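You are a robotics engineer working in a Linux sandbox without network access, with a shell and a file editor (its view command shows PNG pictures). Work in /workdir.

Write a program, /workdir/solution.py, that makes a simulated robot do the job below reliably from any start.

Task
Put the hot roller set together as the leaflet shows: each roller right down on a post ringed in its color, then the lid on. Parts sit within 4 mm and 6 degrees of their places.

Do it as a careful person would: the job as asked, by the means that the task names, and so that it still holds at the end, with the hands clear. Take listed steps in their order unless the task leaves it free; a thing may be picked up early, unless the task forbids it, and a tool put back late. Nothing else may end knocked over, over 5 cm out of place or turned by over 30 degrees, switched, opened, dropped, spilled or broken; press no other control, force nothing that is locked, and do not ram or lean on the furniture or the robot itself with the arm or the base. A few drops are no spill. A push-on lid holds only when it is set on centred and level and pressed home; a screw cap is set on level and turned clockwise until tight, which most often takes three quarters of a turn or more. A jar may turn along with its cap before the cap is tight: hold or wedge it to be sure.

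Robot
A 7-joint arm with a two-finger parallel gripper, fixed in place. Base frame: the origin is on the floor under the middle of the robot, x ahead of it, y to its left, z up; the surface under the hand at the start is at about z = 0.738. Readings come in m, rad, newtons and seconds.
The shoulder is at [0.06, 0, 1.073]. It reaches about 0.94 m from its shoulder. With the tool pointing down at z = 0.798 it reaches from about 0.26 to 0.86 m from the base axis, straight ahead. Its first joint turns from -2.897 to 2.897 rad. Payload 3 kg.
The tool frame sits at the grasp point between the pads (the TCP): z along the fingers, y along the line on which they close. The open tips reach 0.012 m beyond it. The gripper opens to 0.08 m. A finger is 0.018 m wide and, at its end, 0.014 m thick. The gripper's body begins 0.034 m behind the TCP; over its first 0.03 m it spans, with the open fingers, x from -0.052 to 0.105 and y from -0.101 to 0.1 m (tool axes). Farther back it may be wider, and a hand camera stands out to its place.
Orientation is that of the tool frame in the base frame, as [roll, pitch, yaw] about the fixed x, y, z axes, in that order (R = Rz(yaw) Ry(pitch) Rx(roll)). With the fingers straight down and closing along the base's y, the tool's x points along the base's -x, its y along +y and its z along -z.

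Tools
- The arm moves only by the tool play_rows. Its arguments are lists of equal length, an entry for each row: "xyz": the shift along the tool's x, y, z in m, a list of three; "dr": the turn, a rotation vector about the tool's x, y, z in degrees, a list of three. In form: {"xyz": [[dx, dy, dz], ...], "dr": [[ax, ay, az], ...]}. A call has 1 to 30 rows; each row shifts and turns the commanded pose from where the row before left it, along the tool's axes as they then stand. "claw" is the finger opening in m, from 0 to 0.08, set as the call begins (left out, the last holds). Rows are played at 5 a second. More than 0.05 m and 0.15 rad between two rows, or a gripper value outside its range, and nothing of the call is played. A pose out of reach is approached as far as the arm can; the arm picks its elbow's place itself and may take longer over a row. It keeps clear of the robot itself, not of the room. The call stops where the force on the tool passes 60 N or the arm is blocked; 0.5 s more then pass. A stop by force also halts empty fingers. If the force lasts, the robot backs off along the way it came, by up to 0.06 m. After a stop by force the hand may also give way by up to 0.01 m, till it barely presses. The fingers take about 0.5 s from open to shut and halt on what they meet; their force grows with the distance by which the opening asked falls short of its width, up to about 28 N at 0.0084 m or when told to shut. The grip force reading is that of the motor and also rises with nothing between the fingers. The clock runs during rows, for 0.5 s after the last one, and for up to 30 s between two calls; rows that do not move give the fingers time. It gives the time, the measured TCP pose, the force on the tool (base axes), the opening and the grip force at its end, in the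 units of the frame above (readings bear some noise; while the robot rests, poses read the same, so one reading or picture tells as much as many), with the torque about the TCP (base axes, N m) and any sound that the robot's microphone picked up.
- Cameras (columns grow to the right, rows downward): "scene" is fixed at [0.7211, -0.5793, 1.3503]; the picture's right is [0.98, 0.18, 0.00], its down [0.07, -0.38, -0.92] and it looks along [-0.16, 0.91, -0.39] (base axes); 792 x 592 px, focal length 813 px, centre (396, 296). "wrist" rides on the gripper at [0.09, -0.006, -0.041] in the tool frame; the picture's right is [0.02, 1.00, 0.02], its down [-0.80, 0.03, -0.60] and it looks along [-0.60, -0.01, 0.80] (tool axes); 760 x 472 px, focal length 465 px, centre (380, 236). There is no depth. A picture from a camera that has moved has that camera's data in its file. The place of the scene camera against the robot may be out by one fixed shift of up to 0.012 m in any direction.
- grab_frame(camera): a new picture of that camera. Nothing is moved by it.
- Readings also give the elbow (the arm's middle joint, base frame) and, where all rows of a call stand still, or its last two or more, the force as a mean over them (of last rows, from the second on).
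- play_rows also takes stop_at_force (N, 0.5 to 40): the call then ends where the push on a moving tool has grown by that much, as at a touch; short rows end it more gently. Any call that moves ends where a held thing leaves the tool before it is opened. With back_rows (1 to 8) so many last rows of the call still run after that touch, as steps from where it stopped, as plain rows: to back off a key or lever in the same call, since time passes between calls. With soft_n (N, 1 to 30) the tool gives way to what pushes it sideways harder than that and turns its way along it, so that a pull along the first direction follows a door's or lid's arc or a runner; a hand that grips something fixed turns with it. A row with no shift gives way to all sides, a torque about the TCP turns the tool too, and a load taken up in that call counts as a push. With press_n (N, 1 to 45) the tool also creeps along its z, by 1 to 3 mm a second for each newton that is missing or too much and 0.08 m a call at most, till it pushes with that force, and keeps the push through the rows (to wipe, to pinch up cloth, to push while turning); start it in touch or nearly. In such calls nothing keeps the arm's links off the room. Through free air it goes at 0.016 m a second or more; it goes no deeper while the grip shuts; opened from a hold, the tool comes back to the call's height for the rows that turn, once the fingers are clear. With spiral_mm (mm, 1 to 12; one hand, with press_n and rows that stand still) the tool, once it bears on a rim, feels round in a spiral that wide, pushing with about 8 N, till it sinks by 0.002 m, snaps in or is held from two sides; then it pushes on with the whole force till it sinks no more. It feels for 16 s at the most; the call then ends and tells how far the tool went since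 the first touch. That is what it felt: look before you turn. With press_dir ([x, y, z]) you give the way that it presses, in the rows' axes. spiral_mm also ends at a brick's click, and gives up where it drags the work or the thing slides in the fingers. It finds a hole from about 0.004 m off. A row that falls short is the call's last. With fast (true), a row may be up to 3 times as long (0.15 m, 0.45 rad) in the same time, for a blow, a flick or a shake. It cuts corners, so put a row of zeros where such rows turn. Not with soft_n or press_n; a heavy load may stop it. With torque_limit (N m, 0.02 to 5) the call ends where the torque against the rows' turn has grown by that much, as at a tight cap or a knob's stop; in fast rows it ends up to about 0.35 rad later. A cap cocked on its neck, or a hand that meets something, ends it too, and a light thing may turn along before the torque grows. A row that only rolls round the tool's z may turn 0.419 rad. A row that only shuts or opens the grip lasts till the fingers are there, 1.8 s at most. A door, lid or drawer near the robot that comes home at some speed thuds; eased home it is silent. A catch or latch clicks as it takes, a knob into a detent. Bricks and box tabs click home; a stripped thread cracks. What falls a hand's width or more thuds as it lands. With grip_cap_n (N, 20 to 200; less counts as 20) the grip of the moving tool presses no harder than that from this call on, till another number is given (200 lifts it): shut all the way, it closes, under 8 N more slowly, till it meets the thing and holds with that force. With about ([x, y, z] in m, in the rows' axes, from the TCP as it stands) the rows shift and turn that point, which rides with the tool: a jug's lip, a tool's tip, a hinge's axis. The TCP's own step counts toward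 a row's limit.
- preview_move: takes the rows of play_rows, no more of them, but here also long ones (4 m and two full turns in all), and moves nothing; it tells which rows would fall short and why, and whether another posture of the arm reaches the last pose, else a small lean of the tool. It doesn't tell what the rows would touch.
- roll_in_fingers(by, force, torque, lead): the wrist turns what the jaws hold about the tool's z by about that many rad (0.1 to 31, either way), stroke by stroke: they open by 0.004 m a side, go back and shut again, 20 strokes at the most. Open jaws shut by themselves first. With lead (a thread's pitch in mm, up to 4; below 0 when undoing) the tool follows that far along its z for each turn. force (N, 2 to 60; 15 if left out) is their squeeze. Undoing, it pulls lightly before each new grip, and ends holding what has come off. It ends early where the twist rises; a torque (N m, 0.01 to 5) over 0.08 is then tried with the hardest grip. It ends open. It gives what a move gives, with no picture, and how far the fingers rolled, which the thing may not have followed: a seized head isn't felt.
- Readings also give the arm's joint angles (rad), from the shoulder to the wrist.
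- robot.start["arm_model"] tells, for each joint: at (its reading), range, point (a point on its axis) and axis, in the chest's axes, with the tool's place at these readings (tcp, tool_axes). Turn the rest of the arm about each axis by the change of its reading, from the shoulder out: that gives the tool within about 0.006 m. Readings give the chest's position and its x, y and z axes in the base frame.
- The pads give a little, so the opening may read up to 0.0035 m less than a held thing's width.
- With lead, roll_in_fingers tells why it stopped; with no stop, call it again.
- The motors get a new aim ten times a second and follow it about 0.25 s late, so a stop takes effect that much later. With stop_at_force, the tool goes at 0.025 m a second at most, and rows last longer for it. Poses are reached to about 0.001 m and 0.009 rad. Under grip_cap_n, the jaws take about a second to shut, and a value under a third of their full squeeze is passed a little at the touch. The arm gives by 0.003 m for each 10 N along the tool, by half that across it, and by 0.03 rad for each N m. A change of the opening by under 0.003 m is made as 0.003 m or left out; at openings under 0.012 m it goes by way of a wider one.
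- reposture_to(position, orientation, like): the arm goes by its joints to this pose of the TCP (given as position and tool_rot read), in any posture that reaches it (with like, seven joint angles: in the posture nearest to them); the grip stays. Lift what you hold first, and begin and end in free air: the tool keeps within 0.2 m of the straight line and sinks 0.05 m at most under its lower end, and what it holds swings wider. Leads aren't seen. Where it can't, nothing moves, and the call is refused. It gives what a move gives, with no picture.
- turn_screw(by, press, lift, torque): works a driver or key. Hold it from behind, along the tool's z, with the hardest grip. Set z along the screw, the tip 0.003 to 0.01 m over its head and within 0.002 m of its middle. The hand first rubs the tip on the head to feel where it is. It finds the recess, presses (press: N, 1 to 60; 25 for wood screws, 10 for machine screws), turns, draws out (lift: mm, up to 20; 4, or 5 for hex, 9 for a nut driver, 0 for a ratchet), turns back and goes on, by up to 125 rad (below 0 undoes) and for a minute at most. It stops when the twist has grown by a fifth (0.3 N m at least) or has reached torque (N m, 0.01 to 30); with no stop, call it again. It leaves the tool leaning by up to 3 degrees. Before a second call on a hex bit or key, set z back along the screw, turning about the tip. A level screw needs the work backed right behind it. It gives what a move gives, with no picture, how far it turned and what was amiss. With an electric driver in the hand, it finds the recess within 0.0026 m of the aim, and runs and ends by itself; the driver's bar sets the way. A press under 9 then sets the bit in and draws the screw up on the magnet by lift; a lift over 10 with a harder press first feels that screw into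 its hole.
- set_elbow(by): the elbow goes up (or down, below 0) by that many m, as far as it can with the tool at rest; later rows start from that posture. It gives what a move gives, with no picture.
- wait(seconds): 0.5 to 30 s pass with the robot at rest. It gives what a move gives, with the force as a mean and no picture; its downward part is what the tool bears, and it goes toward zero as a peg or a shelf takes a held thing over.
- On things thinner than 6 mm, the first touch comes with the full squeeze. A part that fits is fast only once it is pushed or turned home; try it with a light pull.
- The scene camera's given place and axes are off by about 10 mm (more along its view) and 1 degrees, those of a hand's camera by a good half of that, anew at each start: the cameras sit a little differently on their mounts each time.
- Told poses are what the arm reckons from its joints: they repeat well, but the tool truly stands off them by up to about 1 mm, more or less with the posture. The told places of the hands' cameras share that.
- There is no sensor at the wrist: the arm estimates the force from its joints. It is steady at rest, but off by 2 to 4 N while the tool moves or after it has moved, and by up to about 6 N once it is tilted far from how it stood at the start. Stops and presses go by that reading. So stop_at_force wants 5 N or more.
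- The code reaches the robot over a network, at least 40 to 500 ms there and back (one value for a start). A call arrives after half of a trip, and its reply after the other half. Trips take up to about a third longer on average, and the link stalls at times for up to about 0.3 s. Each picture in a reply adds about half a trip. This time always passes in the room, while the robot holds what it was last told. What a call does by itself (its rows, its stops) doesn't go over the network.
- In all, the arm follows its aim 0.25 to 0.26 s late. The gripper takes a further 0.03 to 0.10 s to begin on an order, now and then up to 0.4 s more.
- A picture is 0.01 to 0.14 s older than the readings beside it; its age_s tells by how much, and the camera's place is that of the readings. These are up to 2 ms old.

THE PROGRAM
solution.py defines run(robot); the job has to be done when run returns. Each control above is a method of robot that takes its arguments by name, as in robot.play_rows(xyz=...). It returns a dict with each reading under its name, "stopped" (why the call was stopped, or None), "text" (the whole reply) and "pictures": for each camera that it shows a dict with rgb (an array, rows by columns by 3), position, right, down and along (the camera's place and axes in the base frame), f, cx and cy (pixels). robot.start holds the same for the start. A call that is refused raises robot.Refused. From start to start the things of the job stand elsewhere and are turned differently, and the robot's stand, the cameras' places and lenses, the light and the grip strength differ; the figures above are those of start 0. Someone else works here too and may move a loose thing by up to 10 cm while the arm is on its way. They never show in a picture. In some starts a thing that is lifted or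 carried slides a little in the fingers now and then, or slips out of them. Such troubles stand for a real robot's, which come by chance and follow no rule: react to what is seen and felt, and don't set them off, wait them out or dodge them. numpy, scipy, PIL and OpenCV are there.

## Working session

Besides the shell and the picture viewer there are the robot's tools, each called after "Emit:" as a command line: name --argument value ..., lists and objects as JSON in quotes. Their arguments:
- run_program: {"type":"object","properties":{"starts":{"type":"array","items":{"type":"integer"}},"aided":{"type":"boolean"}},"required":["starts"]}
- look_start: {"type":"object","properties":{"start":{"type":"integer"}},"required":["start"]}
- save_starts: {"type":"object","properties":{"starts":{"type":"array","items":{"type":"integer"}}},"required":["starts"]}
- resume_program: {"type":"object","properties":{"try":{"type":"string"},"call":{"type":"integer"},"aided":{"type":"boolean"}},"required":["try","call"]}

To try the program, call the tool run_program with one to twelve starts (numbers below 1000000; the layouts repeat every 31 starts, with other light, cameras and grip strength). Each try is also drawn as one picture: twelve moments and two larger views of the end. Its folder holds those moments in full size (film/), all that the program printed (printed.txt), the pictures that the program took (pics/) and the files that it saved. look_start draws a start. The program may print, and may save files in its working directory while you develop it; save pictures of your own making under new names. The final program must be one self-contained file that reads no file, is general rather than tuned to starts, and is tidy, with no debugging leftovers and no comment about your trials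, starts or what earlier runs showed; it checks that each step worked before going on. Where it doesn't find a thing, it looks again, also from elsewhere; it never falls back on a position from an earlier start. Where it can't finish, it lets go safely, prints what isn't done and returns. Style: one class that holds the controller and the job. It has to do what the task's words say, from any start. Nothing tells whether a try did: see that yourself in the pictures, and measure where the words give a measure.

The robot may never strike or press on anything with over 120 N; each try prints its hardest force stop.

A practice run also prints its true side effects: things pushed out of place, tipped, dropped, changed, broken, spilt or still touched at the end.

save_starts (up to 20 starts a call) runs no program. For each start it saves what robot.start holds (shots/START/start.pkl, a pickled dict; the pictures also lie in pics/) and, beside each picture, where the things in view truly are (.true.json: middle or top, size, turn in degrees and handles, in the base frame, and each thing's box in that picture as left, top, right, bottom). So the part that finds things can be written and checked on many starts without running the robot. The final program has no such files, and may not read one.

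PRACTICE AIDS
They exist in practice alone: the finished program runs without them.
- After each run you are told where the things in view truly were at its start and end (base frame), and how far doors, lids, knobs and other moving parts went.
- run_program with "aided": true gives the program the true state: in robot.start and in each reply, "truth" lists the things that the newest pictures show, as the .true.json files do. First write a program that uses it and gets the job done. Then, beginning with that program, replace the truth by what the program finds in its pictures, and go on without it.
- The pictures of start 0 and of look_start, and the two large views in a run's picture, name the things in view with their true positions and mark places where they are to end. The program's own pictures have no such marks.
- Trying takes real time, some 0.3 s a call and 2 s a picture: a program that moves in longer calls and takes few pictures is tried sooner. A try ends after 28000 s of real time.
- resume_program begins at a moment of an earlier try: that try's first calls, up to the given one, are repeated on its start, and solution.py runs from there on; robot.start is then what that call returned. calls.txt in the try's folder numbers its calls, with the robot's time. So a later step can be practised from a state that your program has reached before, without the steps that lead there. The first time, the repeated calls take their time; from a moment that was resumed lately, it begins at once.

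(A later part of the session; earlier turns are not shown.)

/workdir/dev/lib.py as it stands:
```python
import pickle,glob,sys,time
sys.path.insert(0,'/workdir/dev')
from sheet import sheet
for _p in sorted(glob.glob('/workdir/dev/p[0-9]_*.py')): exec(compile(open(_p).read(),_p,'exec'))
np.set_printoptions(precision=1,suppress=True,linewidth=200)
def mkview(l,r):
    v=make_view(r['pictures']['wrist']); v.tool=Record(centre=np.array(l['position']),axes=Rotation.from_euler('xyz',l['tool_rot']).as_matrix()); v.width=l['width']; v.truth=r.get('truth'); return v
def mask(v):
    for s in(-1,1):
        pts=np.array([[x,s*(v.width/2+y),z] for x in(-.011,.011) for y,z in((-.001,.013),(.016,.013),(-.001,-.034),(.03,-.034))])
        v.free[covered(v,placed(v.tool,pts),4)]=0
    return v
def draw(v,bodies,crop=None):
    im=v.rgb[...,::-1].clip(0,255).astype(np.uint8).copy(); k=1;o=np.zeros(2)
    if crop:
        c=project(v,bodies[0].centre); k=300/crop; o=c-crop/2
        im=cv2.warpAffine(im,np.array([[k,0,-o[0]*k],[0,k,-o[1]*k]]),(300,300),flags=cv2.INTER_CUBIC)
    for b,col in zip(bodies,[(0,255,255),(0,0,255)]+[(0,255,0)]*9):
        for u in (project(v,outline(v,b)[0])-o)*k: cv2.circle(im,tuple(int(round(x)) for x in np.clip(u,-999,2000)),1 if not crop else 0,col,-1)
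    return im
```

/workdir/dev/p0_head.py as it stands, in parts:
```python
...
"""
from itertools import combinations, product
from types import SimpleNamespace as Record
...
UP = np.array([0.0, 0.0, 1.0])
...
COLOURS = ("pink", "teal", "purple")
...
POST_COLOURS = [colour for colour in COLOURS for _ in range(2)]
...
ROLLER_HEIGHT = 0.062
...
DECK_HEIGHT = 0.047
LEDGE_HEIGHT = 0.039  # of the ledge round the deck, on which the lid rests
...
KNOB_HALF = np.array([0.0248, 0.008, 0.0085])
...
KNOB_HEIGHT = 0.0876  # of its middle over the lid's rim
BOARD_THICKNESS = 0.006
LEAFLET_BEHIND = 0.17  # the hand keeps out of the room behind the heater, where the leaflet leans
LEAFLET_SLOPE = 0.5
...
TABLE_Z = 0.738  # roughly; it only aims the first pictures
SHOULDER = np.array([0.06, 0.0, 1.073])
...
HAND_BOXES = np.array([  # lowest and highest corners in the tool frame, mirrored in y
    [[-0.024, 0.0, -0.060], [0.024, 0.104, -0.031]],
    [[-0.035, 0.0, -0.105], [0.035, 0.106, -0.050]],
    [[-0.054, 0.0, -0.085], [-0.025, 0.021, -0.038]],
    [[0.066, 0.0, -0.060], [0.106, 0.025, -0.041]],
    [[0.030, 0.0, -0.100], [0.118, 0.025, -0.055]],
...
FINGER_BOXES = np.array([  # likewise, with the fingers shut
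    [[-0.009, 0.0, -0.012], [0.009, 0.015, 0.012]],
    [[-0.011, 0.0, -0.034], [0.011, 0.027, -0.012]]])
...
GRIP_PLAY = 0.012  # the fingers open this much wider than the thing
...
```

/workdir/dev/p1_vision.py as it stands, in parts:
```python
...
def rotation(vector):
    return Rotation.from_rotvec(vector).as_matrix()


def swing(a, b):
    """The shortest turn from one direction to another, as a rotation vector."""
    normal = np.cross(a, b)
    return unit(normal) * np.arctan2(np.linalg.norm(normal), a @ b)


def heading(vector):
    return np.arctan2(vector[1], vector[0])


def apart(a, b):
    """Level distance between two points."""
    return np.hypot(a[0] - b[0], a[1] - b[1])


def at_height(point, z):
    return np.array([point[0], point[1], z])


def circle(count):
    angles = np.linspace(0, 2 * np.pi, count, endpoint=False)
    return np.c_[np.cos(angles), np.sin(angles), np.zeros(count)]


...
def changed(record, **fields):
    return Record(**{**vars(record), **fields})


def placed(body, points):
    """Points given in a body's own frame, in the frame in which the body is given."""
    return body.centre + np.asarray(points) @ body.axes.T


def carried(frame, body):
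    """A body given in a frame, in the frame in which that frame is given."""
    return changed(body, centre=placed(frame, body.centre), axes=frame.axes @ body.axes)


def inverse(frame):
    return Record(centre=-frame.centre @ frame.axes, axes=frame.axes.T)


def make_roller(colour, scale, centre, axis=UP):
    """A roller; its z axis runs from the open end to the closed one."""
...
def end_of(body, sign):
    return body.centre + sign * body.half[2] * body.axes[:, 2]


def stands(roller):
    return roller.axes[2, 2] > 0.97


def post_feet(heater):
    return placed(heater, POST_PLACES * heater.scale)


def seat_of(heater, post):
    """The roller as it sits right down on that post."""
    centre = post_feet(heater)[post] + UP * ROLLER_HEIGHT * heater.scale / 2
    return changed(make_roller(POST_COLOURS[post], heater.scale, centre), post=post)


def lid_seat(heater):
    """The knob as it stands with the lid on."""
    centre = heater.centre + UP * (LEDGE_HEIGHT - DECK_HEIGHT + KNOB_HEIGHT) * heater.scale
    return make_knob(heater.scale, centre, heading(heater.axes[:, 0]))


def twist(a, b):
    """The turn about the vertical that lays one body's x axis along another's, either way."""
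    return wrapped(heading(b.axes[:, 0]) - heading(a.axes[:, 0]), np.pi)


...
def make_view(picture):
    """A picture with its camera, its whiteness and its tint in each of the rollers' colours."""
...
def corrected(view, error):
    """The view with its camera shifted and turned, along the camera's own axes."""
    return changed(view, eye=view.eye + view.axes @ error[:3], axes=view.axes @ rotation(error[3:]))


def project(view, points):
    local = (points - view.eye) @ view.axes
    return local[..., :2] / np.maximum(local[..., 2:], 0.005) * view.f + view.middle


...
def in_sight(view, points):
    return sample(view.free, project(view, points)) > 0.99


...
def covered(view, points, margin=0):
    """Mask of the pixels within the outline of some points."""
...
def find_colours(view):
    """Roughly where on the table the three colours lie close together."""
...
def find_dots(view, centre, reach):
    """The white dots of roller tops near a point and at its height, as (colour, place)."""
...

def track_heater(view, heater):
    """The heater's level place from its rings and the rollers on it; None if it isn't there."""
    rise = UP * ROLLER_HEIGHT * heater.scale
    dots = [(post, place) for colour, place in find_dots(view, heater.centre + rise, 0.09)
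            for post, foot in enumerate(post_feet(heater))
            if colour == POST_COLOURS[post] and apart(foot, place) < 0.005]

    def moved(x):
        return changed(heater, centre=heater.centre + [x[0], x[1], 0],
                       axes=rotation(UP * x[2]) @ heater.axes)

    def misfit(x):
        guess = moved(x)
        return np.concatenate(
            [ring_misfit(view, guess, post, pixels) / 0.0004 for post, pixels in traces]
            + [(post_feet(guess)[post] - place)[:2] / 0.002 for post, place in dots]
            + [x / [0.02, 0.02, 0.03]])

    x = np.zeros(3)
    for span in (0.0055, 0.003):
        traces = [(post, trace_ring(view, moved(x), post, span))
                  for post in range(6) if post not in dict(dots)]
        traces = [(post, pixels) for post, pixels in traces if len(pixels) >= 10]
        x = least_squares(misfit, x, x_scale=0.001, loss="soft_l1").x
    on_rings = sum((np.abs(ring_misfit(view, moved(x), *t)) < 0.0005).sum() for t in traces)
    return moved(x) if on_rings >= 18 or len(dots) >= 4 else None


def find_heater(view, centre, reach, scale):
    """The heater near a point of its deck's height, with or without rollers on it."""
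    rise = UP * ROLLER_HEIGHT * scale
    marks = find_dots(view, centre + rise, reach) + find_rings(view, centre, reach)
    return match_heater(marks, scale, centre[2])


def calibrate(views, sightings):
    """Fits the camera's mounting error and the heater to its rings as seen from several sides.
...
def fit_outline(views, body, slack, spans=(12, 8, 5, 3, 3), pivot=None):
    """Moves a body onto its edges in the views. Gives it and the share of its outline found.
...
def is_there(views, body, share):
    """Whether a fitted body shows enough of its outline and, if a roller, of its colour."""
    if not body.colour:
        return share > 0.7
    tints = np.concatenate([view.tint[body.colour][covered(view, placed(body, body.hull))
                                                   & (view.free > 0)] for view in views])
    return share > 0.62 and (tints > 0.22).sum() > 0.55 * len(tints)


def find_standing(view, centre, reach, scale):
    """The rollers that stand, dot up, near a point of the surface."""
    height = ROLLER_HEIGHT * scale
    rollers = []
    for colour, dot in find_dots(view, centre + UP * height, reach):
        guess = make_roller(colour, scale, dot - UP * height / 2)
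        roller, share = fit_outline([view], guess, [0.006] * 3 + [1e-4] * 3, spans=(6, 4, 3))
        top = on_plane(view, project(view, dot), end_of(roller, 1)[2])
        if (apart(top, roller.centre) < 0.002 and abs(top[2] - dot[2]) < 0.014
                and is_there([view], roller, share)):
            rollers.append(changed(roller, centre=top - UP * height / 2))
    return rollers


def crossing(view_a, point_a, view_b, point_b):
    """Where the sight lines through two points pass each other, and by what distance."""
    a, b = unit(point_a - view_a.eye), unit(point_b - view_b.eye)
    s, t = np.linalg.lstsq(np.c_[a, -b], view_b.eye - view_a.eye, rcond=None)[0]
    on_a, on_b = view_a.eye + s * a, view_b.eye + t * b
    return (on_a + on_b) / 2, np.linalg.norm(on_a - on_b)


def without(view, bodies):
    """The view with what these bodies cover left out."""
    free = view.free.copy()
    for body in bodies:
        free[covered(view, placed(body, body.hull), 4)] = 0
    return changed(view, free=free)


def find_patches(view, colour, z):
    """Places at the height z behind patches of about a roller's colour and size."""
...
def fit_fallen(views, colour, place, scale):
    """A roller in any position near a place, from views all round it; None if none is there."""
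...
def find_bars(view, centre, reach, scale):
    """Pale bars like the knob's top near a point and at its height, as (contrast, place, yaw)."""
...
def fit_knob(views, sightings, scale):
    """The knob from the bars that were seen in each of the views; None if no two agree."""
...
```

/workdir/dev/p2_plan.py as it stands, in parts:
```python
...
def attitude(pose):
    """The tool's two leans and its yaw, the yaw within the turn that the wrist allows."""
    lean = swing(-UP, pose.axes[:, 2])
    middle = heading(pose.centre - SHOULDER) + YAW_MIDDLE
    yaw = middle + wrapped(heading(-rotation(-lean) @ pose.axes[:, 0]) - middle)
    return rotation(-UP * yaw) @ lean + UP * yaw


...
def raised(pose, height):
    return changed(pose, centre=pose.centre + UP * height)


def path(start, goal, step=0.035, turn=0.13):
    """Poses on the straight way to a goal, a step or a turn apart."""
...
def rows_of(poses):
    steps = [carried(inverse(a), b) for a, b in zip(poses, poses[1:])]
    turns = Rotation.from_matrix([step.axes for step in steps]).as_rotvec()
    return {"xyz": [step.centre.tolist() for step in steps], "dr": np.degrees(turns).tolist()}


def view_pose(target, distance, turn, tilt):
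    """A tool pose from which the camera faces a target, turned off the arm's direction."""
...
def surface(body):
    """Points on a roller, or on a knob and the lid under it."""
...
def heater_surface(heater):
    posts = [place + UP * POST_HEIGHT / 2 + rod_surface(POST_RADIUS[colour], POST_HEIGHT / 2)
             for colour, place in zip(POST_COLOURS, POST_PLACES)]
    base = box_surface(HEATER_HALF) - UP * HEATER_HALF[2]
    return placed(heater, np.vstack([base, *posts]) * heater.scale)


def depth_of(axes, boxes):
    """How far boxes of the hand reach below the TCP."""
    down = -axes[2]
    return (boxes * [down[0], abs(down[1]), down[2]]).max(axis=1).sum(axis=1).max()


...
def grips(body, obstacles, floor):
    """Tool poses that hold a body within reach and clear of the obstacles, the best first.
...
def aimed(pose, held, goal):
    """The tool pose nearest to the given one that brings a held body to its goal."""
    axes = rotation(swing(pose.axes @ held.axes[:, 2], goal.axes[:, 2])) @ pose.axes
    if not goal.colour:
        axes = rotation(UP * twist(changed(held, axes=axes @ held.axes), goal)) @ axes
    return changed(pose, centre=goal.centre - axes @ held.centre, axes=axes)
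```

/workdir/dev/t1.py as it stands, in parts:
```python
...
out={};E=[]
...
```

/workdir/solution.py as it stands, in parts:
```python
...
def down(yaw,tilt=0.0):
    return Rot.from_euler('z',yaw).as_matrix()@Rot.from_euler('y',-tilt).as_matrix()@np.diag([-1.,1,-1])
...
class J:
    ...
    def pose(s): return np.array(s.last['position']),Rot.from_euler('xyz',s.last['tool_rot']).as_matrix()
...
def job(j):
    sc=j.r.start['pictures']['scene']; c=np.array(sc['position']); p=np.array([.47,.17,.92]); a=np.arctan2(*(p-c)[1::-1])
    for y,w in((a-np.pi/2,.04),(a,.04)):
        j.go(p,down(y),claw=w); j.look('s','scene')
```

```bash
cd /workdir && cat dev/t1.py; python3 - <<'EOF'
s=open('dev/p1_vision.py').read()
s=s.replace('''def track_heater(view, heater):
    """The heater's level place from its rings and the rollers on it; None if it isn't there."""
    rise = UP * ROLLER_HEIGHT * heater.scale
    dots = [(post, place) for colour, place in find_dots(view, heater.centre + rise, 0.09)
            for post, foot in enumerate(post_feet(heater))
            if colour == POST_COLOURS[post] and apart(foot, place) < 0.005]
''','''def dots_on_posts(view, heater):
    """The dots that show where a seated roller of their colour has its top, as (post, place)."""
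    rise = UP * ROLLER_HEIGHT * heater.scale
    return [(post, place) for colour, place in find_dots(view, heater.centre + rise, 0.09)
            for post, foot in enumerate(post_feet(heater))
            if colour == POST_COLOURS[post] and apart(foot, place) < 0.005]


def track_heater(view, heater):
    """The heater's level place from its rings and the rollers on it; None if it isn't there."""
    dots = dots_on_posts(view, heater)
''')
s=s.replace("on_rings >= 18 or len(dots) >= 4","on_rings >= 18 or len(dots) >= 3")
s=s.replace("        return share > 0.7\n","        return share > 0.62\n")
s=s.replace('''def find_standing(''','''def confirm(view, body):
    """The body as a close view shows it; None if it has gone from its place."""
    upright = np.abs(body.axes[2])
    fitted, share = fit_outline([view], body, np.r_[0.004 - 0.002 * upright, 1e-4 + 0.05 * upright])
    if not is_there([view], fitted, share) or apart(fitted.centre, body.centre) > 0.005:
        return None
    return fitted if body.colour or apart(fitted.centre, body.centre) > 0.002 else body


def find_slide(view, body, tool):
    """A held body where it now is, if it has plainly slid in the fingers; else None."""
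    across = np.abs(tool.axes[:, 1] @ body.axes)
    slack = np.r_[0.006 - 0.005 * across, 0.01 + 0.1 * across]
    fitted, share = fit_outline([view], body, slack, (40, 25, 12, 6, 3, 3), tool.centre)
    before, after = placed(body, body.hull), placed(fitted, fitted.hull)
    shifts = np.linalg.norm(project(view, after) - project(view, before), axis=1)
    shifts = shifts[in_sight(view, before)]
    unmoved = fit_outline([view], body, slack / 4, (6, 3, 3), tool.centre)[1]
    return fitted if len(shifts) and shifts.mean() > 6 and share > unmoved + 0.1 else None


def find_standing(''')
open('dev/p1_vision.py','w').write(s)
s=open('dev/p0_head.py').read()
s+='''HOVER = 0.05  # height of the last look before a grip
TOUCH_FORCE = 8.0
MAX_ROUNDS = 45
MAX_FUTILE_ROUNDS = 5
'''
open('dev/p0_head.py','w').write(s)
EOF
cat > dev/p3_job.py <<'EOF'


# ---------------------------------------------------------------------------- the job

class HotRollerJob:
    """Drives the arm and does the job. A step that fails raises RuntimeError and is tried anew."""

    def __init__(self, robot):
        self.robot = robot
        self.camera_error = np.zeros(6)
        self.floor = TABLE_Z + BOARD_THICKNESS  # the board's top
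        self.scale = 1.0
        self.heater = None
        self.site = None  # the heater as first found: the frame of the board and the leaflet
        self.knob = None
        self.loose = []  # rollers that are neither seated nor held
        self.filled = set()  # posts with their roller on
        self.lid_on = False
        self.grip = None  # how the held thing was taken
        self.held = None  # the held thing, in the tool frame
        self.failed_grips = []
        self.futile_rounds = 0
        self.tool = self.width = None
        self.read(robot.start)

    # ------------------------------------------------------------------ moving

    def read(self, reply):
        self.tool = Record(centre=np.array(reply["position"], float),
                           axes=Rotation.from_euler("xyz", reply["tool_rot"]).as_matrix())
        self.width = reply["width"]

    def play(self, poses, **options):
        """Moves through close-set poses and tells whether it was stopped. Notices a slip."""
        poses = poses + poses[-1:]
        for first in range(0, len(poses), 30):
            reply = self.robot.play_rows(**rows_of([self.tool] + poses[first:first + 30]), **options)
            self.read(reply)
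            stopped = reply["stopped"] or ""
            if self.held and ("left the tool" in stopped or self.width < self.grip.width - 0.008):
                self.note_release()
                raise RuntimeError("it slipped out of the fingers")
            if stopped:
                return True
        return False

    def over(self, pose, way=()):
        """The pose, raised until the hand and what it holds pass over the set on that way."""
        boxes = np.vstack([HAND_BOXES, FINGER_BOXES + [0, 0.04, 0]])
        load = surface(self.held) if self.held else np.zeros((1, 3))
        depth = max(max(depth_of(p.axes, boxes) + 0.025, (load @ -p.axes[2]).max())
                    for p in [pose, *way])
        top = self.floor + (DECK_HEIGHT + ROLLER_HEIGHT) * self.scale + 0.018
        return raised(pose, max(0, top + depth - pose.centre[2]))

    def travel(self, goal, **options):
        """Goes up, across and down to a pose."""
        way = [self.tool] + path(self.tool, goal)
        stops = [self.tool, self.over(self.tool, way), self.over(goal, way), goal]
        if self.play([pose for a, b in zip(stops, stops[1:]) for pose in path(a, b)], **options):
            raise RuntimeError("the arm was stopped on its way")

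    def lower(self, goal, beyond=0.0):
        """Goes down to a pose, or till it touches; gives the height that is left."""
        self.play(path(self.tool, raised(goal, -beyond), 0.005), stop_at_force=TOUCH_FORCE)
        return self.tool.centre[2] - goal.centre[2]

    def can_reach(self, grip):
        if not hasattr(grip, "in_reach"):
            stops = [self.tool, self.over(grip), grip]
            poses = [pose for a, b in zip(stops, stops[1:]) for pose in path(a, b, 0.15, 0.6)]
            reply = self.robot.preview_move(**rows_of([self.tool] + poses))
            grip.in_reach = "every row is in reach" in reply["text"]
        return grip.in_reach

    # ------------------------------------------------------------------ looking

    def look(self):
        """A view from the hand's camera, with the fingers left out."""
        picture = self.robot.grab_frame(camera="wrist")["pictures"]["wrist"]
        view = corrected(make_view(picture), self.camera_error)
        corners = np.array([corner for box in FINGER_BOXES for corner in product(*box.T)])
        for side in (1, -1):
            finger = (corners + [0, self.width / 2, 0]) * [1, side, 1]
            view.free[covered(view, placed(self.tool, finger), 10)] = 0
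        return view

    def look_at(self, target, distance, turn=0.0, tilt=0.0):
        self.travel(self.over(view_pose(target, distance, turn, tilt)))
        return self.look()

    def lookouts(self, near):
        """Places all over the table to look at, from the nearest to the farthest."""
        places = placed(self.site, list(product((-0.4, -0.2, 0, 0.2, 0.4), (0, -0.2), [-0.02])))
        return sorted(places, key=lambda place: apart(place, near))

    def before_leaflet(self, point):
        return placed(inverse(self.site), point)[1] < LEAFLET_BEHIND

    def sight_heater(self, targets):
        """Looks at one target after another, and yields each view that shows the heater."""
        for target in targets:
            target = at_height(target, self.floor + DECK_HEIGHT * self.scale)
            view = self.look_at(target, 0.36)
            heater = find_heater(view, target, 0.33, self.scale)
            if heater:
                yield view, heater

    def measure_site(self):
        """Finds the heater, and with it the set's scale and height and the camera's error."""
        scene = make_view(self.robot.grab_frame(camera="scene")["pictures"]["scene"])
        starts = find_colours(scene) + [SHOULDER + [0.62, 0, 0]]
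        targets = [SHOULDER + rotation(UP * turn) @ (start - SHOULDER)
                   for start in starts for turn in (0, 0.35, -0.35, 0.7, -0.7, 1.1, -1.1)]
        for view, rough in self.sight_heater(targets):
            seen = [(view, rough)]
            for distance, turn, tilt in ((0.25, 0, -0.3), (0.27, 1.2, 0), (0.27, -1.2, 0),
                                         (0.23, -0.6, 0), (0.23, 0.6, 0), (0.3, 1.7, -0.2)):
                view = self.look_at(rough.centre, distance, turn, tilt)
                sighting = find_heater(view, rough.centre, 0.2, self.scale)
                if not sighting:
                    continue
                seen, rough = seen[-3:] + [(view, sighting)], sighting
                if len(seen) == 4:
                    error, heater, disagreement = calibrate(*zip(*seen))
                    if disagreement < 0.001 and track_heater(corrected(view, error), heater):
                        self.camera_error, self.scale = error, heater.scale
                        self.heater = self.site = heater
                        self.floor = heater.centre[2] - DECK_HEIGHT * heater.scale
                        return
        raise RuntimeError("the heater wasn't found")

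    def follow_heater(self, view):
        """Tells whether the view shows the heater about where it was, and notes a shift."""
        heater = track_heater(view, self.heater)
        if heater and np.abs(post_feet(heater) - post_feet(self.heater)).max() > 0.0015:
            self.heater = heater
        return heater is not None

    def locate_heater(self):
        near = self.heater.centre
        for _, heater in self.sight_heater([near, *(near + 0.1 * circle(3)), *self.lookouts(near)]):
            heater = changed(heater, scale=self.scale)
            for turn in (0.0, 1.0, -1.0):
                tracked = track_heater(self.look_at(heater.centre, 0.26, turn, -0.15), heater)
                if tracked:
                    self.heater = tracked
                    return
        raise RuntimeError("the heater wasn't found again")

    def check_posts(self):
        """Measures which posts have their roller right down."""
        dots, seated = [], set()
        for count, turn in enumerate((0.6, -0.6, -1.4, 0.0, 1.4)):
            view = self.look_at(self.heater.centre + UP * 0.03, 0.24, turn, -0.1)
            if not self.follow_heater(view):
                self.locate_heater()
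            dots += [(post, view, place) for post, place in dots_on_posts(view, self.heater)]
            for (post, *a), (other, *b) in combinations(dots, 2):
                top = end_of(seat_of(self.heater, post), 1)
                if post == other and np.linalg.norm(crossing(*a, *b)[0] - top) < 0.0035:
                    seated.add(post)
            if count and seated >= self.filled:
                break
        self.filled = seated

    def rollers(self):
        return self.loose + [seat_of(self.heater, post) for post in self.filled]

    def missing(self, colour):
        return sum(roller.colour == colour for roller in self.rollers()) < POST_COLOURS.count(colour)

    def note_roller(self, roller):
        known = any(np.linalg.norm(roller.centre - other.centre) < 0.02 for other in self.rollers())
        if known or not self.missing(roller.colour) or not self.before_leaflet(roller.centre):
            return
        for seat in self.seats(roller.colour):
            if stands(roller) and np.linalg.norm(roller.centre - seat.centre) < 0.0035:
                self.filled.add(seat.post)
                return
        self.loose.append(roller)

    def scan(self, target, distance, turn):
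        """Looks at a place and notes the rollers that stand there."""
        view = self.look_at(target, distance, turn)
        for roller in find_standing(view, at_height(target, self.floor), 0.25, self.scale):
            self.note_roller(roller)
        return view

    def inspect(self, colour, place):
        """Looks from several sides at what may be a fallen roller."""
        views = []
        for turn in (0.0, -1.2, 1.2, 2.2):
            views.append(self.scan(place, 0.23, turn))
            if len(views) > 2 and self.missing(colour):
                others_hidden = [without(view, self.rollers()) for view in views]
                roller = fit_fallen(others_hidden, colour, place, self.scale)
                if roller:
                    self.note_roller(roller)
            if not self.missing(colour):
                return

    def locate_rollers(self):
        """Finds all loose rollers anew: first where they were, then everywhere."""
        height = self.floor + 0.02
        last = [at_height(roller.centre, height) for roller in self.loose]
        middle = np.mean(last, axis=0) if last else placed(self.site, [0.2, 0, -0.02])
        self.loose, inspected = [], []
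        self.scan(middle, 0.34 if len(last) != 1 else 0.26, 0.0)
        gone = [p for p in last if all(apart(p, roller.centre) > 0.01 for roller in self.loose)]
        for count, target in enumerate(gone + [middle] + self.lookouts(middle)):
            if not any(map(self.missing, COLOURS)):
                return
            view = self.scan(target, 0.32, 0.6 * (-1) ** (count + self.futile_rounds))
            for colour in COLOURS:
                for place in find_patches(without(view, self.rollers()), colour, height)[:2]:
                    new = all(c != colour or apart(p, place) > 0.04 for c, p in inspected)
                    if new and self.missing(colour) and self.before_leaflet(place) \
                            and apart(place, target) < 0.2:
                        inspected.append((colour, place))
                        self.inspect(colour, place)

    def sight_knob(self, target, distance):
        """The lid's knob near a place, from two views or more; None if it isn't seen."""
        views, bars = [], []
        for turn in (0.7, -0.7, 0.0, 1.5):
            views.append(self.look_at(target, distance, turn))
            found = find_bars(views[-1], target, distance - 0.1, self.scale)
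            bars.append([bar for bar in found if self.before_leaflet(bar[1])][:4])
            knob = fit_knob(views, bars, self.scale)
            if knob:
                return knob
        return None

    def locate_lid(self):
        height = self.floor + (KNOB_HEIGHT + KNOB_HALF[2]) * self.scale
        near = self.knob.centre if self.knob else placed(self.site, [-0.25, 0, 0])
        for target in [near] + self.lookouts(near):
            rise = LEDGE_HEIGHT * (apart(target, self.heater.centre) < 0.08)
            rough = self.sight_knob(at_height(target, height + rise), 0.26)
            knob = rough and self.sight_knob(end_of(rough, 1), 0.18)
            if knob:
                self.knob, seat = knob, lid_seat(self.heater)
                self.lid_on = (np.linalg.norm(knob.centre - seat.centre) < 0.0035
                               and abs(twist(knob, seat)) < 0.08 and knob.axes[2, 2] > np.cos(0.06))
                return
        raise RuntimeError("the lid wasn't found")

    # ------------------------------------------------------------------ planning

    def seats(self, colour):
        return [seat_of(self.heater, post) for post in range(6)
                if POST_COLOURS[post] == colour and post not in self.filled]

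    def obstacles(self, *ignored):
        """Points on all things but the ignored ones."""
        leaflet = [[x, LEAFLET_BEHIND + LEAFLET_SLOPE * z, z - DECK_HEIGHT]
                   for x in np.arange(-0.3, 0.3, 0.015) for z in np.arange(0, 0.28, 0.015)]
        bodies = [body for body in self.rollers() + [self.knob]
                  if body and not any(body is other for other in ignored)]
        return np.vstack([placed(self.site, leaflet), heater_surface(self.heater),
                          *map(surface, bodies)])

    def plan(self, bodies, goals):
        """The best pair of grips to take one of the bodies to one of the goals, or None."""
        pairs = []
        for body in bodies:
            obstacles = self.obstacles(body)
            takes = grips(body, obstacles, self.floor)
            for take, failed in product(takes, self.failed_grips):
                if apart(take.centre, failed.centre) < 0.02:
                    take.cost += np.exp(-np.square(take.axes - failed.axes).sum())
            for goal in goals if takes else []:
                pairs += [(take, put) for put in grips(goal, obstacles, self.floor)
                          for take in takes if take.kind == put.kind]
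        pairs.sort(key=lambda pair: pair[0].cost + pair[1].cost)
        return next((pair for pair in pairs[:400] if all(map(self.can_reach, pair))), None)

    def parked(self, roller, axis):
        """The roller as it would rest on free spots in front of the heater."""
        rise = roller.half[2] if axis[2] else roller.half[0]
        others = self.obstacles(roller)[:, :2]
        spots = placed(self.site, [[x, -0.19, 0] for x in np.arange(-0.1, 0.31, 0.1)])
        return [make_roller(roller.colour, self.scale,
                            at_height(spot, self.floor - BOARD_THICKNESS + rise), axis)
                for spot in spots if np.linalg.norm(others - spot[:2], axis=1).min() > 0.06]

    def plan_detour(self, rollers):
        """A move that helps where none of the rollers can go straight onto its post.

        That is to stand one up, else to lay it where there is room for that, else to
        set aside another roller that is in the way.
        """
        along = self.site.axes[:, 0]
        tries = [(roller, [UP]) for roller in rollers]
        tries += [(roller, [along, -along]) for roller in rollers]
        gaps = [min(apart(other.centre, r.centre) for r in rollers) for other in self.loose]
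        for i in np.argsort(gaps):
            if 0 < gaps[i] < 0.15:
                tries += [(self.loose[i], [UP]), (self.loose[i], [along, -along])]
        for roller, axes in tries:
            move = self.plan([roller], [goal for axis in axes for goal in self.parked(roller, axis)])
            if move:
                return move
        raise RuntimeError(f"no {rollers[0].colour} roller can be gripped")

    def landing(self, goal):
        """The tool pose that brings the held thing to a goal."""
        options = [grip for grip in grips(goal, self.obstacles(self.grip.body), self.floor)
                   if grip.kind == self.grip.kind]
        options.sort(key=lambda g: g.cost + 0.05 * abs(attitude(g)[2] - attitude(self.tool)[2]))
        for grip in filter(self.can_reach, options):
            return aimed(grip, self.held, goal)
        raise RuntimeError("its place is out of reach")

    # ------------------------------------------------------------------ handling

    def pick(self, grip):
        self.travel(raised(grip, HOVER), claw=min(grip.width + GRIP_PLAY, 0.08))
        self.failed_grips.append(grip)
        body = confirm(self.look(), grip.body)
        if not body:
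            raise RuntimeError("it is no longer where it was seen")
        grip = carried(body, carried(inverse(grip.body), grip))
        if self.lower(grip) > 0.004:
            raise RuntimeError("the hand met something on its way down")
        self.play([self.tool], claw=0.0)
        if abs(self.width - grip.width) > 0.005:
            raise RuntimeError("the fingers missed it")
        self.failed_grips.pop()
        self.loose = [roller for roller in self.loose if roller is not grip.body]
        self.grip = grip
        self.held = changed(carried(inverse(grip), body),
                            centre=placed(inverse(self.tool), body.centre) * [1, 0, 1])

    def check_hold(self):
        """Looks whether the held thing has slid; gives the view with that thing left out."""
        view = self.look()
        slid = find_slide(view, carried(self.tool, self.held), self.tool)
        if slid:
            self.held = carried(inverse(self.tool), slid)
        return without(view, [carried(self.tool, self.held)])

    def note_release(self):
        """Notes where the held thing has left the hand, to look for it there."""
        body = carried(self.tool, self.held)
        if body.colour:
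            self.loose.append(body)
        else:
            self.knob = body
        self.held = self.grip = None

    def let_go(self):
        """Opens the fingers a little and draws the hand straight up."""
        if self.held:
            self.note_release()
        self.play([self.tool] * 2, claw=min(max(self.width, 0.0) + GRIP_PLAY, 0.08))
        self.play(path(self.tool, self.over(raised(self.tool, 0.03)), 0.02))

    def set_down(self, grip):
        """Sets the held thing down on the table, as a grip has it."""
        self.travel(self.over(aimed(grip, self.held, grip.body)))
        self.check_hold()
        goal = aimed(grip, self.held, grip.body)
        self.travel(self.over(goal))
        self.lower(goal, 0.012)
        self.let_go()

    def put_on_heater(self, seat):
        """Lowers the held thing into its seat, given as a function of the heater."""
        for _ in range(3):
            self.travel(self.over(self.landing(seat(self.heater))))
            if not self.follow_heater(self.check_hold()):
                self.locate_heater()
            goal = self.landing(seat(self.heater))
            self.travel(self.over(goal))
            left = self.lower(goal, 0.006)
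            if left > 0.005:
                self.play([self.tool], press_n=TOUCH_FORCE, spiral_mm=5,
                          press_dir=(-self.tool.axes[2]).tolist())
                left = self.lower(changed(goal, centre=at_height(self.tool.centre, goal.centre[2])),
                                  0.006)
            if left < 0.015:
                return self.let_go()
        raise RuntimeError("it doesn't go down")

    # ------------------------------------------------------------------ the steps

    def move_roller(self):
        """Brings a roller of the colour that is due onto its post, or nearer to that."""
        colour = next(filter(self.seats, COLOURS))
        rollers = [roller for roller in self.loose if roller.colour == colour]
        if not rollers:
            raise RuntimeError(f"a {colour} roller wasn't found")
        move = self.plan(rollers, self.seats(colour))
        take, put = move or self.plan_detour(rollers)
        self.pick(take)
        if move:
            self.put_on_heater(lambda heater: seat_of(heater, put.body.post))
            self.loose.pop()
            self.filled.add(put.body.post)
        else:
            self.set_down(put)

    def move_lid(self):
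        move = self.plan([self.knob], [lid_seat(self.heater)])
        if not move:
            raise RuntimeError("the lid can't be gripped")
        self.pick(move[0])
        self.put_on_heater(lid_seat)

    def do_round(self):
        """Looks how things stand, and makes the next move."""
        if not self.site:
            self.measure_site()
        if not self.knob or apart(self.knob.centre, self.heater.centre) > 0.13:
            self.check_posts()
        if len(self.filled) < len(POST_COLOURS):
            self.locate_rollers()
        if len(self.filled) < len(POST_COLOURS):
            self.move_roller()
        else:
            self.locate_lid()
            if not self.lid_on:
                self.move_lid()

    def back_off(self):
        """Puts back what the hand holds, and clears the hand."""
        with suppress(RuntimeError, self.robot.Refused):
            if self.held:
                return self.set_down(self.grip)
        with suppress(RuntimeError, self.robot.Refused):
            if self.held:
                self.lower(changed(self.tool, centre=at_height(self.tool.centre, self.floor)))
            self.let_go()

    def run(self):
        for _ in range(MAX_ROUNDS):
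            try:
                self.do_round()
                self.futile_rounds = 0
            except (RuntimeError, self.robot.Refused) as trouble:
                print(f"Setback: {trouble}.")
                self.futile_rounds += 1
                self.back_off()
            if self.lid_on:
                print("Done: all six rollers are down on their posts and the lid is on.")
                return
            if self.futile_rounds >= MAX_FUTILE_ROUNDS:
                break
        empty = [f"a {seat.colour} roller" for colour in COLOURS for seat in self.seats(colour)]
        print("Not done. Not in place: " + ", ".join(empty + ["the lid"]) + ".")


def run(robot):
    HotRollerJob(robot).run()
EOF
cat > dev/wrap.py <<'EOF'


# ======== DEV WRAPPER
import pickle as _pk, time as _tm, traceback as _tb, builtins as _bi
_f=open('out.txt','w')
def _log(*a): _f.write(' '.join(map(str,a))+'\n'); _f.flush()
def print(*a): _log('PRINT',*a); _bi.print(*a)
np.set_printoptions(precision=1,suppress=True,linewidth=200)
INJECT=None
class _Proxy:
    def __init__(s,r): s.r=r; s.start=r.start; s.Refused=r.Refused; s.n=0; s.pics=[]; s.last=r.start; s.job=None; s.npre=0
    def grab_frame(s,**k):
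        s.n+=1; r=s.r.grab_frame(**k); p=dict(r['pictures'][k['camera']]); p['rgb']=cv2.imencode('.png',p['rgb'])[1]
        s.pics.append((s.n,k['camera'],{q:s.last[q] for q in('position','tool_rot','width')},p,r.get('truth'),list(_stack))); return r
    def preview_move(s,**k):
        s.n+=1; r=s.r.preview_move(**k)
        if 'every row is in reach' not in r['text']: _log('    preview',s.n,r['text'][:200].replace('\n',' '))
        return r
    def play_rows(s,**k):
        if INJECT: k=INJECT(s,k) or k
        s.n+=1; r=s.last=s.r.play_rows(**k)
        ex={q:v for q,v in r.items() if q not in ['stopped','text','time','position','tool_rot','contact_force','ft_torque','width','gripper_force','joint angles','elbow',"joints allow a turn about the tool's z of",'chest position','chest axes','truth','pictures'] and 'mean' not in q}
        if ex or (r['stopped'] and 'as much as was asked' not in r['stopped']): _log('    call',s.n,r['time'],r['stopped'],r['contact_force'],r['width'],ex or '')
        return r
_stack=[]
def _show(j,x):
    loc=lambda p:(placed(inverse(j.site),p)+UP*DECK_HEIGHT*j.scale)*1000 if j.site else p*1000
    if isinstance(x,Record):
        if hasattr(x,'kind'):
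            a=attitude(x); return 'grip k%d %s lean %s psi %.0f cost %.2f'%(x.kind,loc(x.centre),np.degrees(a[:2]),np.degrees(a[2]-heading(x.centre-SHOULDER)),getattr(x,'cost',0))
        if hasattr(x,'colour'): return '%s %s'%(x.colour or 'knob',loc(x.centre))+('' if x.axes[2,2]>.9999 else ' axis %s'%(j.site.axes.T@x.axes[:,2]*100))+('' if x.colour else ' yaw %.1f'%np.degrees(twist(j.heater,x)))
        if hasattr(x,'scale'): return 'heater %s yaw %.1f s %.3f'%(x.centre*1000,np.degrees(heading(x.axes[:,0])),x.scale)
        return '.'
    if isinstance(x,(list,tuple)): return '; '.join(_show(j,y) for y in x)
    if isinstance(x,float): return '%.1f'%(x*1000)
    return str(x)
def _trace(name,f):
    m=getattr(HotRollerJob,name)
    def w(j,*a,**k):
        _stack.append(name); before=j.held
        try: r=m(j,*a,**k)
        finally: _stack.pop()
        o=f(j,a,r,before)
        if o is not None: _log('%d/p%d t%.0f'%(j.robot.n,len(j.robot.pics)-1,j.robot.last['time']),name,_show(j,o))
        return r
    setattr(HotRollerJob,name,w)
for _n,_g in dict(measure_site=lambda j,a,r,b:[j.heater,str(j.camera_error*1000)],locate_heater=lambda j,a,r,b:j.heater,check_posts=lambda j,a,r,b:[str(j.filled),j.heater],
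    locate_rollers=lambda j,a,r,b:j.loose,inspect=lambda j,a,r,b:[a[0],str(placed(inverse(j.site),a[1])*1000)],locate_lid=lambda j,a,r,b:[j.knob,j.lid_on],sight_knob=lambda j,a,r,b:[r],plan=lambda j,a,r,b:[r],
    lower=lambda j,a,r,b:[r,str(j.robot.last['contact_force'])],pick=lambda j,a,r,b:[str(j.held.centre*1000),j.width],check_hold=lambda j,a,r,b:None if b is j.held else 'SLID %s %s'%((j.held.centre-b.centre)*1000,np.degrees(swing(b.axes[:,2],j.held.axes[:,2]))),
    set_down=lambda j,a,r,b:'',put_on_heater=lambda j,a,r,b:None,travel=lambda j,a,r,b:None).items(): _trace(_n,_g)
def run(robot):
    p=_Proxy(robot); j=p.job=HotRollerJob(p); t=_tm.process_time()
    try: j.run()
    except Exception: _log(_tb.format_exc()); raise
    finally:
        _log('cpu %.0f time %.0f calls %d pics %d'%(_tm.process_time()-t,p.last['time'],p.n,len(p.pics)))
        _pk.dump((j.camera_error,j.site,p.pics),open('log.pkl','wb'))
EOF
cat > dev/build.sh <<'EOF'
#!/bin/bash
cd /workdir; cat dev/p[0-9]_*.py "$@" > solution.py; python3 -m py_compile solution.py && wc -l solution.py
EOF
chmod +x dev/build.sh; sed -i 's/^from itertools import combinations, product/from contextlib import suppress\nfrom itertools import combinations, product/' dev/p0_head.py; dev/build.sh dev/wrap.py; df -h /workdir | tail -1; du -sh runs
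```

```text
from lib import *
out={};E=[]
for f in sorted(glob.glob('runs/00[45]*/log.pkl')):
    L=pickle.load(open(f,'rb')); t0=time.time()
    V=[mkview(l,r) for t,l,r in L if t in('survey','heater')]
    h=[x for x in V[1].truth if x['name']=='roller heater'][0]; c=np.array(h['centre'])
    S=[find_heater(v,at_height(c+[.05,.1,0],.79),.3,1.) for v in V]
    if None in S: print(f,[s is None for s in S]); V=[v for v,s in zip(V,S) if s]; S=[s for s in S if s]
    err,H,w=calibrate(V,S); out[f]=(err,H); v=corrected(V[0],err)
    e=np.r_[(H.axes.T@(H.centre-c))[:2]*1000,(H.centre[2]-h['foot_top_z'][0])/H.scale*1000,np.degrees(heading(H.axes[:,0]))-h['yaw'],h['size'][0]/H.scale*1000];E.append(e)
    print(f[9:17],e,'worst %.1f'%(w*1000),'err',err*1000,'cam',v.tool.axes.T@(v.eye-v.tool.centre)*1000,'%.1fs'%(time.time()-t0))
print(np.mean(E,0).round(2).tolist(),np.std(E,0).round(2).tolist())
pickle.dump(out,open('dev/cal.pkl','wb'))
1315 solution.py
/dev/vda        252G  2.7G   79G   4% /
1.2G	runs
```

Emit:
run_program --starts '[0]'

```text
start 0: the program ran to its end; ended at 266 s after 163 calls; force stops 0; side effects: none; picture: runs/007_start0/film.png
truly, at the start (base frame, m): small pink roller middle [0.575, 0.35, 0.774], turned 100.0 degrees; small pink roller middle [0.734, 0.3, 0.774], turned 140.0 degrees; medium teal roller middle [0.755, 0.378, 0.774], turned -129.0 degrees; medium teal roller middle [0.637, 0.391, 0.774], turned 152.0 degrees; large purple roller middle [0.621, 0.26, 0.774], turned -164.0 degrees; large purple roller middle [0.712, 0.468, 0.774], turned -56.0 degrees; heater lid middle [0.352, 0.743, 0.791], turned -128.0 degrees; roller heater middle [0.513, 0.533, 0.789], turned -48.0 degrees; roller board middle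 [0.52, 0.539, 0.741], turned -48.0 degrees
truly, at the end (base frame, m): small pink roller middle [0.498, 0.594, 0.82], turned 115.0 degrees; small pink roller middle [0.454, 0.554, 0.82], turned 155.0 degrees; medium teal roller middle [0.531, 0.557, 0.82], turned -100.0 degrees; medium teal roller middle [0.488, 0.517, 0.82], turned -163.0 degrees; large purple roller middle [0.526, 0.475, 0.82], turned 166.0 degrees; large purple roller middle [0.57, 0.515, 0.82], turned 94.0 degrees; heater lid middle [0.514, 0.532, 0.83], turned -48.0 degrees; roller heater middle [0.513, 0.533, 0.789], turned -48.0 degrees; roller board middle [0.52, 0.539, 0.741], turned -48.0 degrees; roller leaflet middle [0.722, 0.723, 0.871], turned -48.0 degrees
Done: all six rollers are down on their posts and the lid is on.
```

```bash
cd /workdir && ls runs/007_start0; wc -l dev/p?_*.py; cat runs/007_start0/out.txt | cut -c1-230; cat runs/007_start0/printed.txt
```

```text
calls.txt
film
film.png
log.pkl
out.txt
pics
printed.txt
solution.py
   68 dev/p0_head.py
  589 dev/p1_vision.py
  145 dev/p2_plan.py
  456 dev/p3_job.py
 1258 total
9/p4 t16 measure_site heater [512.7 532.8 789.3] yaw -47.6 s 0.985; [-6.6  1.7 -3.9 -4.  -3.3  0.5]
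13/p6 t24 check_posts set(); heater [512.7 532.8 789.3] yaw -47.6 s 0.985
15/p7 t26 locate_rollers teal [277.4  75.9  30. ]; teal [188.   -3.5  31.1]; purple [ 273.5 -103.6   31.6]; purple [182.  104.2  30.5]; pink [321.4   8.   30.1]; pink [176.5 -76.3  28.9]
17/p7 t26 plan grip k0 [321.4   8.   44.6] lean [-0. -0.] psi 51 cost 0.03; grip k0 [-55.5 -29.5  91.4] lean [0. 0.] psi 35 cost 0.09
20/p8 t34 lower 0.3; [-0.1, 0.1, 0.6]
21/p8 t36 pick [ 0.6 -0.  14.8]; 23.4
    call 27 46.6 stopped in row 18: the force on the tool changed by as much as was asked; the commanded pose now lies on the row's line, as far along as the tool got [-1.9, 0.3, 0.6] 0.0234 {'stopped in row 18': "the force on the
27/p9 t47 lower -0.3; [-1.9, 0.3, 0.6]
33/p11 t55 check_posts {1}; heater [512.7 532.8 789.3] yaw -47.6 s 0.985
35/p12 t58 locate_rollers teal [277.4  75.9  30.1]; teal [188.1  -2.4  29.6]; purple [ 273.9 -103.4   31.2]; purple [182.  104.5  30.1]; pink [176.5 -76.2  28.8]
37/p12 t58 plan grip k0 [176.5 -76.2  43.4] lean [-0. -0.] psi 41 cost 0.04; grip k0 [-55.5  29.5  91.4] lean [0. 0.] psi 36 cost 0.09
40/p13 t65 lower 0.0; [-0.4, 0.7, 0.5]
41/p13 t66 pick [-0.9 -0.  14.8]; 23.4
    call 47 76.7 stopped in row 19: the force on the tool changed by as much as was asked; the commanded pose now lies on the row's line, as far along as the tool got [-1.2, -0.5, 1.4] 0.0234 {'stopped in row 19': "the force on th
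47/p14 t77 lower -0.5; [-1.2, -0.5, 1.4]
53/p16 t85 check_posts {0, 1}; heater [512.7 532.8 789.3] yaw -47.6 s 0.985
55/p17 t88 locate_rollers teal [277.4  75.6  30.3]; purple [ 274.1 -103.4   30.7]; teal [188.2  -3.3  30.8]; purple [182.1 104.1  30.5]
57/p17 t88 plan grip k0 [188.2  -3.3  45.3] lean [-0.  0.] psi 11 cost 0.03; grip k0 [ -6.  -29.5  91.4] lean [0. 0.] psi 40 cost 0.09
60/p18 t96 lower 0.0; [-1.2, 0.7, 0.5]
61/p18 t98 pick [ 0.  -0.  14.8]; 28.4
    call 67 108.3 stopped in row 19: the force on the tool changed by as much as was asked; the commanded pose now lies on the row's line, as far along as the tool got [-3.0, 0.1, 1.4] 0.0284 {'stopped in row 19': "the force on th
67/p19 t108 lower -0.2; [-3.0, 0.1, 1.4]
73/p21 t117 check_posts {0, 1, 3}; heater [512.7 532.8 789.3] yaw -47.6 s 0.985
75/p22 t120 locate_rollers teal [277.4  75.2  30.7]; purple [ 274.3 -103.5   30.3]; purple [182.2 103.7  30.8]
77/p22 t120 plan grip k2 [277.7  74.2  45.2] lean [  0. -10.] psi 31 cost 0.05; grip k2 [-5.2 28.8 91.3] lean [  0. -10.] psi 40 cost 0.21
80/p23 t126 lower 0.1; [-0.1, -0.2, -0.4]
81/p23 t128 pick [ 1.2  0.  14.7]; 28.8
    call 87 138.7 stopped in row 19: the force on the tool changed by as much as was asked; the commanded pose now lies on the row's line, as far along as the tool got [-2.2, 0.1, 0.8] 0.0288 {'stopped in row 19': "the force on th
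87/p24 t139 lower -0.3; [-2.2, 0.1, 0.8]
93/p26 t147 check_posts {0, 1, 2, 3}; heater [512.7 532.8 789.3] yaw -47.6 s 0.985
95/p27 t150 locate_rollers purple [ 273.8 -103.7   31.1]; purple [181.9 104.2  30. ]
97/p27 t150 plan grip k0 [ 273.8 -103.7   45.7] lean [0. 0.] psi 5 cost 0.01; grip k0 [ 51.1 -29.5  91.4] lean [0. 0.] psi 44 cost 0.08
100/p28 t158 lower -0.2; [-1.2, 1.3, 0.4]
101/p28 t160 pick [ 0.2  0.  14.2]; 34.6
    call 107 170.3 stopped in row 18: the force on the tool changed by as much as was asked; the commanded pose now lies on the row's line, as far along as the tool got [-1.3, 0.7, 0.6] 0.0346 {'stopped in row 18': "the force on t
107/p29 t170 lower -0.1; [-1.3, 0.7, 0.6]
113/p31 t181 check_posts {0, 1, 2, 3, 5}; heater [512.7 532.8 789.3] yaw -47.6 s 0.985
115/p32 t183 locate_rollers purple [182.2 103.4  31.3]
117/p32 t183 plan grip k2 [182.  102.4  45.7] lean [  0. -10.] psi -6 cost 0.04; grip k2 [51.8 30.3 91.3] lean [  0. -10.] psi 135 cost 0.15
120/p33 t190 lower 0.0; [-0.9, 0.8, -1.0]
121/p33 t191 pick [ 2.4 -0.  14.4]; 35.6
    call 127 204.7 stopped in row 19: the force on the tool changed by as much as was asked; the commanded pose now lies on the row's line, as far along as the tool got [-2.0, 0.6, 1.4] 0.0356 {'stopped in row 19': "the force on t
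127/p34 t205 lower -0.4; [-2.0, 0.6, 1.4]
133/p36 t215 check_posts {0, 1, 2, 3, 4, 5}; heater [512.7 532.8 789.3] yaw -47.6 s 0.985
137/p38 t223 sight_knob knob [-264.1   22.6   86.4] yaw -80.2
141/p40 t231 sight_knob knob [-264.4   22.6   86.5] yaw -80.1
141/p40 t231 locate_lid knob [-264.4   22.6   86.5] yaw -80.1; False
143/p40 t231 plan grip k1 [-264.2   21.6   93.8] lean [ -0. -10.] psi -16 cost 0.05; grip k1 [  1.   0. 132.] lean [ -0. -10.] psi 83 cost 0.16
146/p41 t237 lower 0.2; [0.0, 0.6, 1.2]
147/p41 t238 pick [0.1 0.  7.5]; 15.1
150/p42 t242 check_hold SLID [-1.8 -0.1  2.5] [ 0.  -1.2 -0. ]
    call 153 248.7 stopped in row 20: the force on the tool changed by as much as was asked; the commanded pose now lies on the row's line, as far along as the tool got [-1.2, 0.7, 0.3] 0.0151 {'stopped in row 20': "the force on t
153/p42 t249 lower -2.5; [-1.2, 0.7, 0.3]
159/p44 t258 sight_knob knob [  1.6  -0.  124.5] yaw -0.5
163/p46 t265 sight_knob knob [  1.3  -0.2 124.6] yaw -0.4
163/p46 t265 locate_lid knob [  1.3  -0.2 124.6] yaw -0.4; True
PRINT Done: all six rollers are down on their posts and the lid is on.
cpu 21 time 265 calls 163 pics 47
Done: all six rollers are down on their posts and the lid is on.
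```

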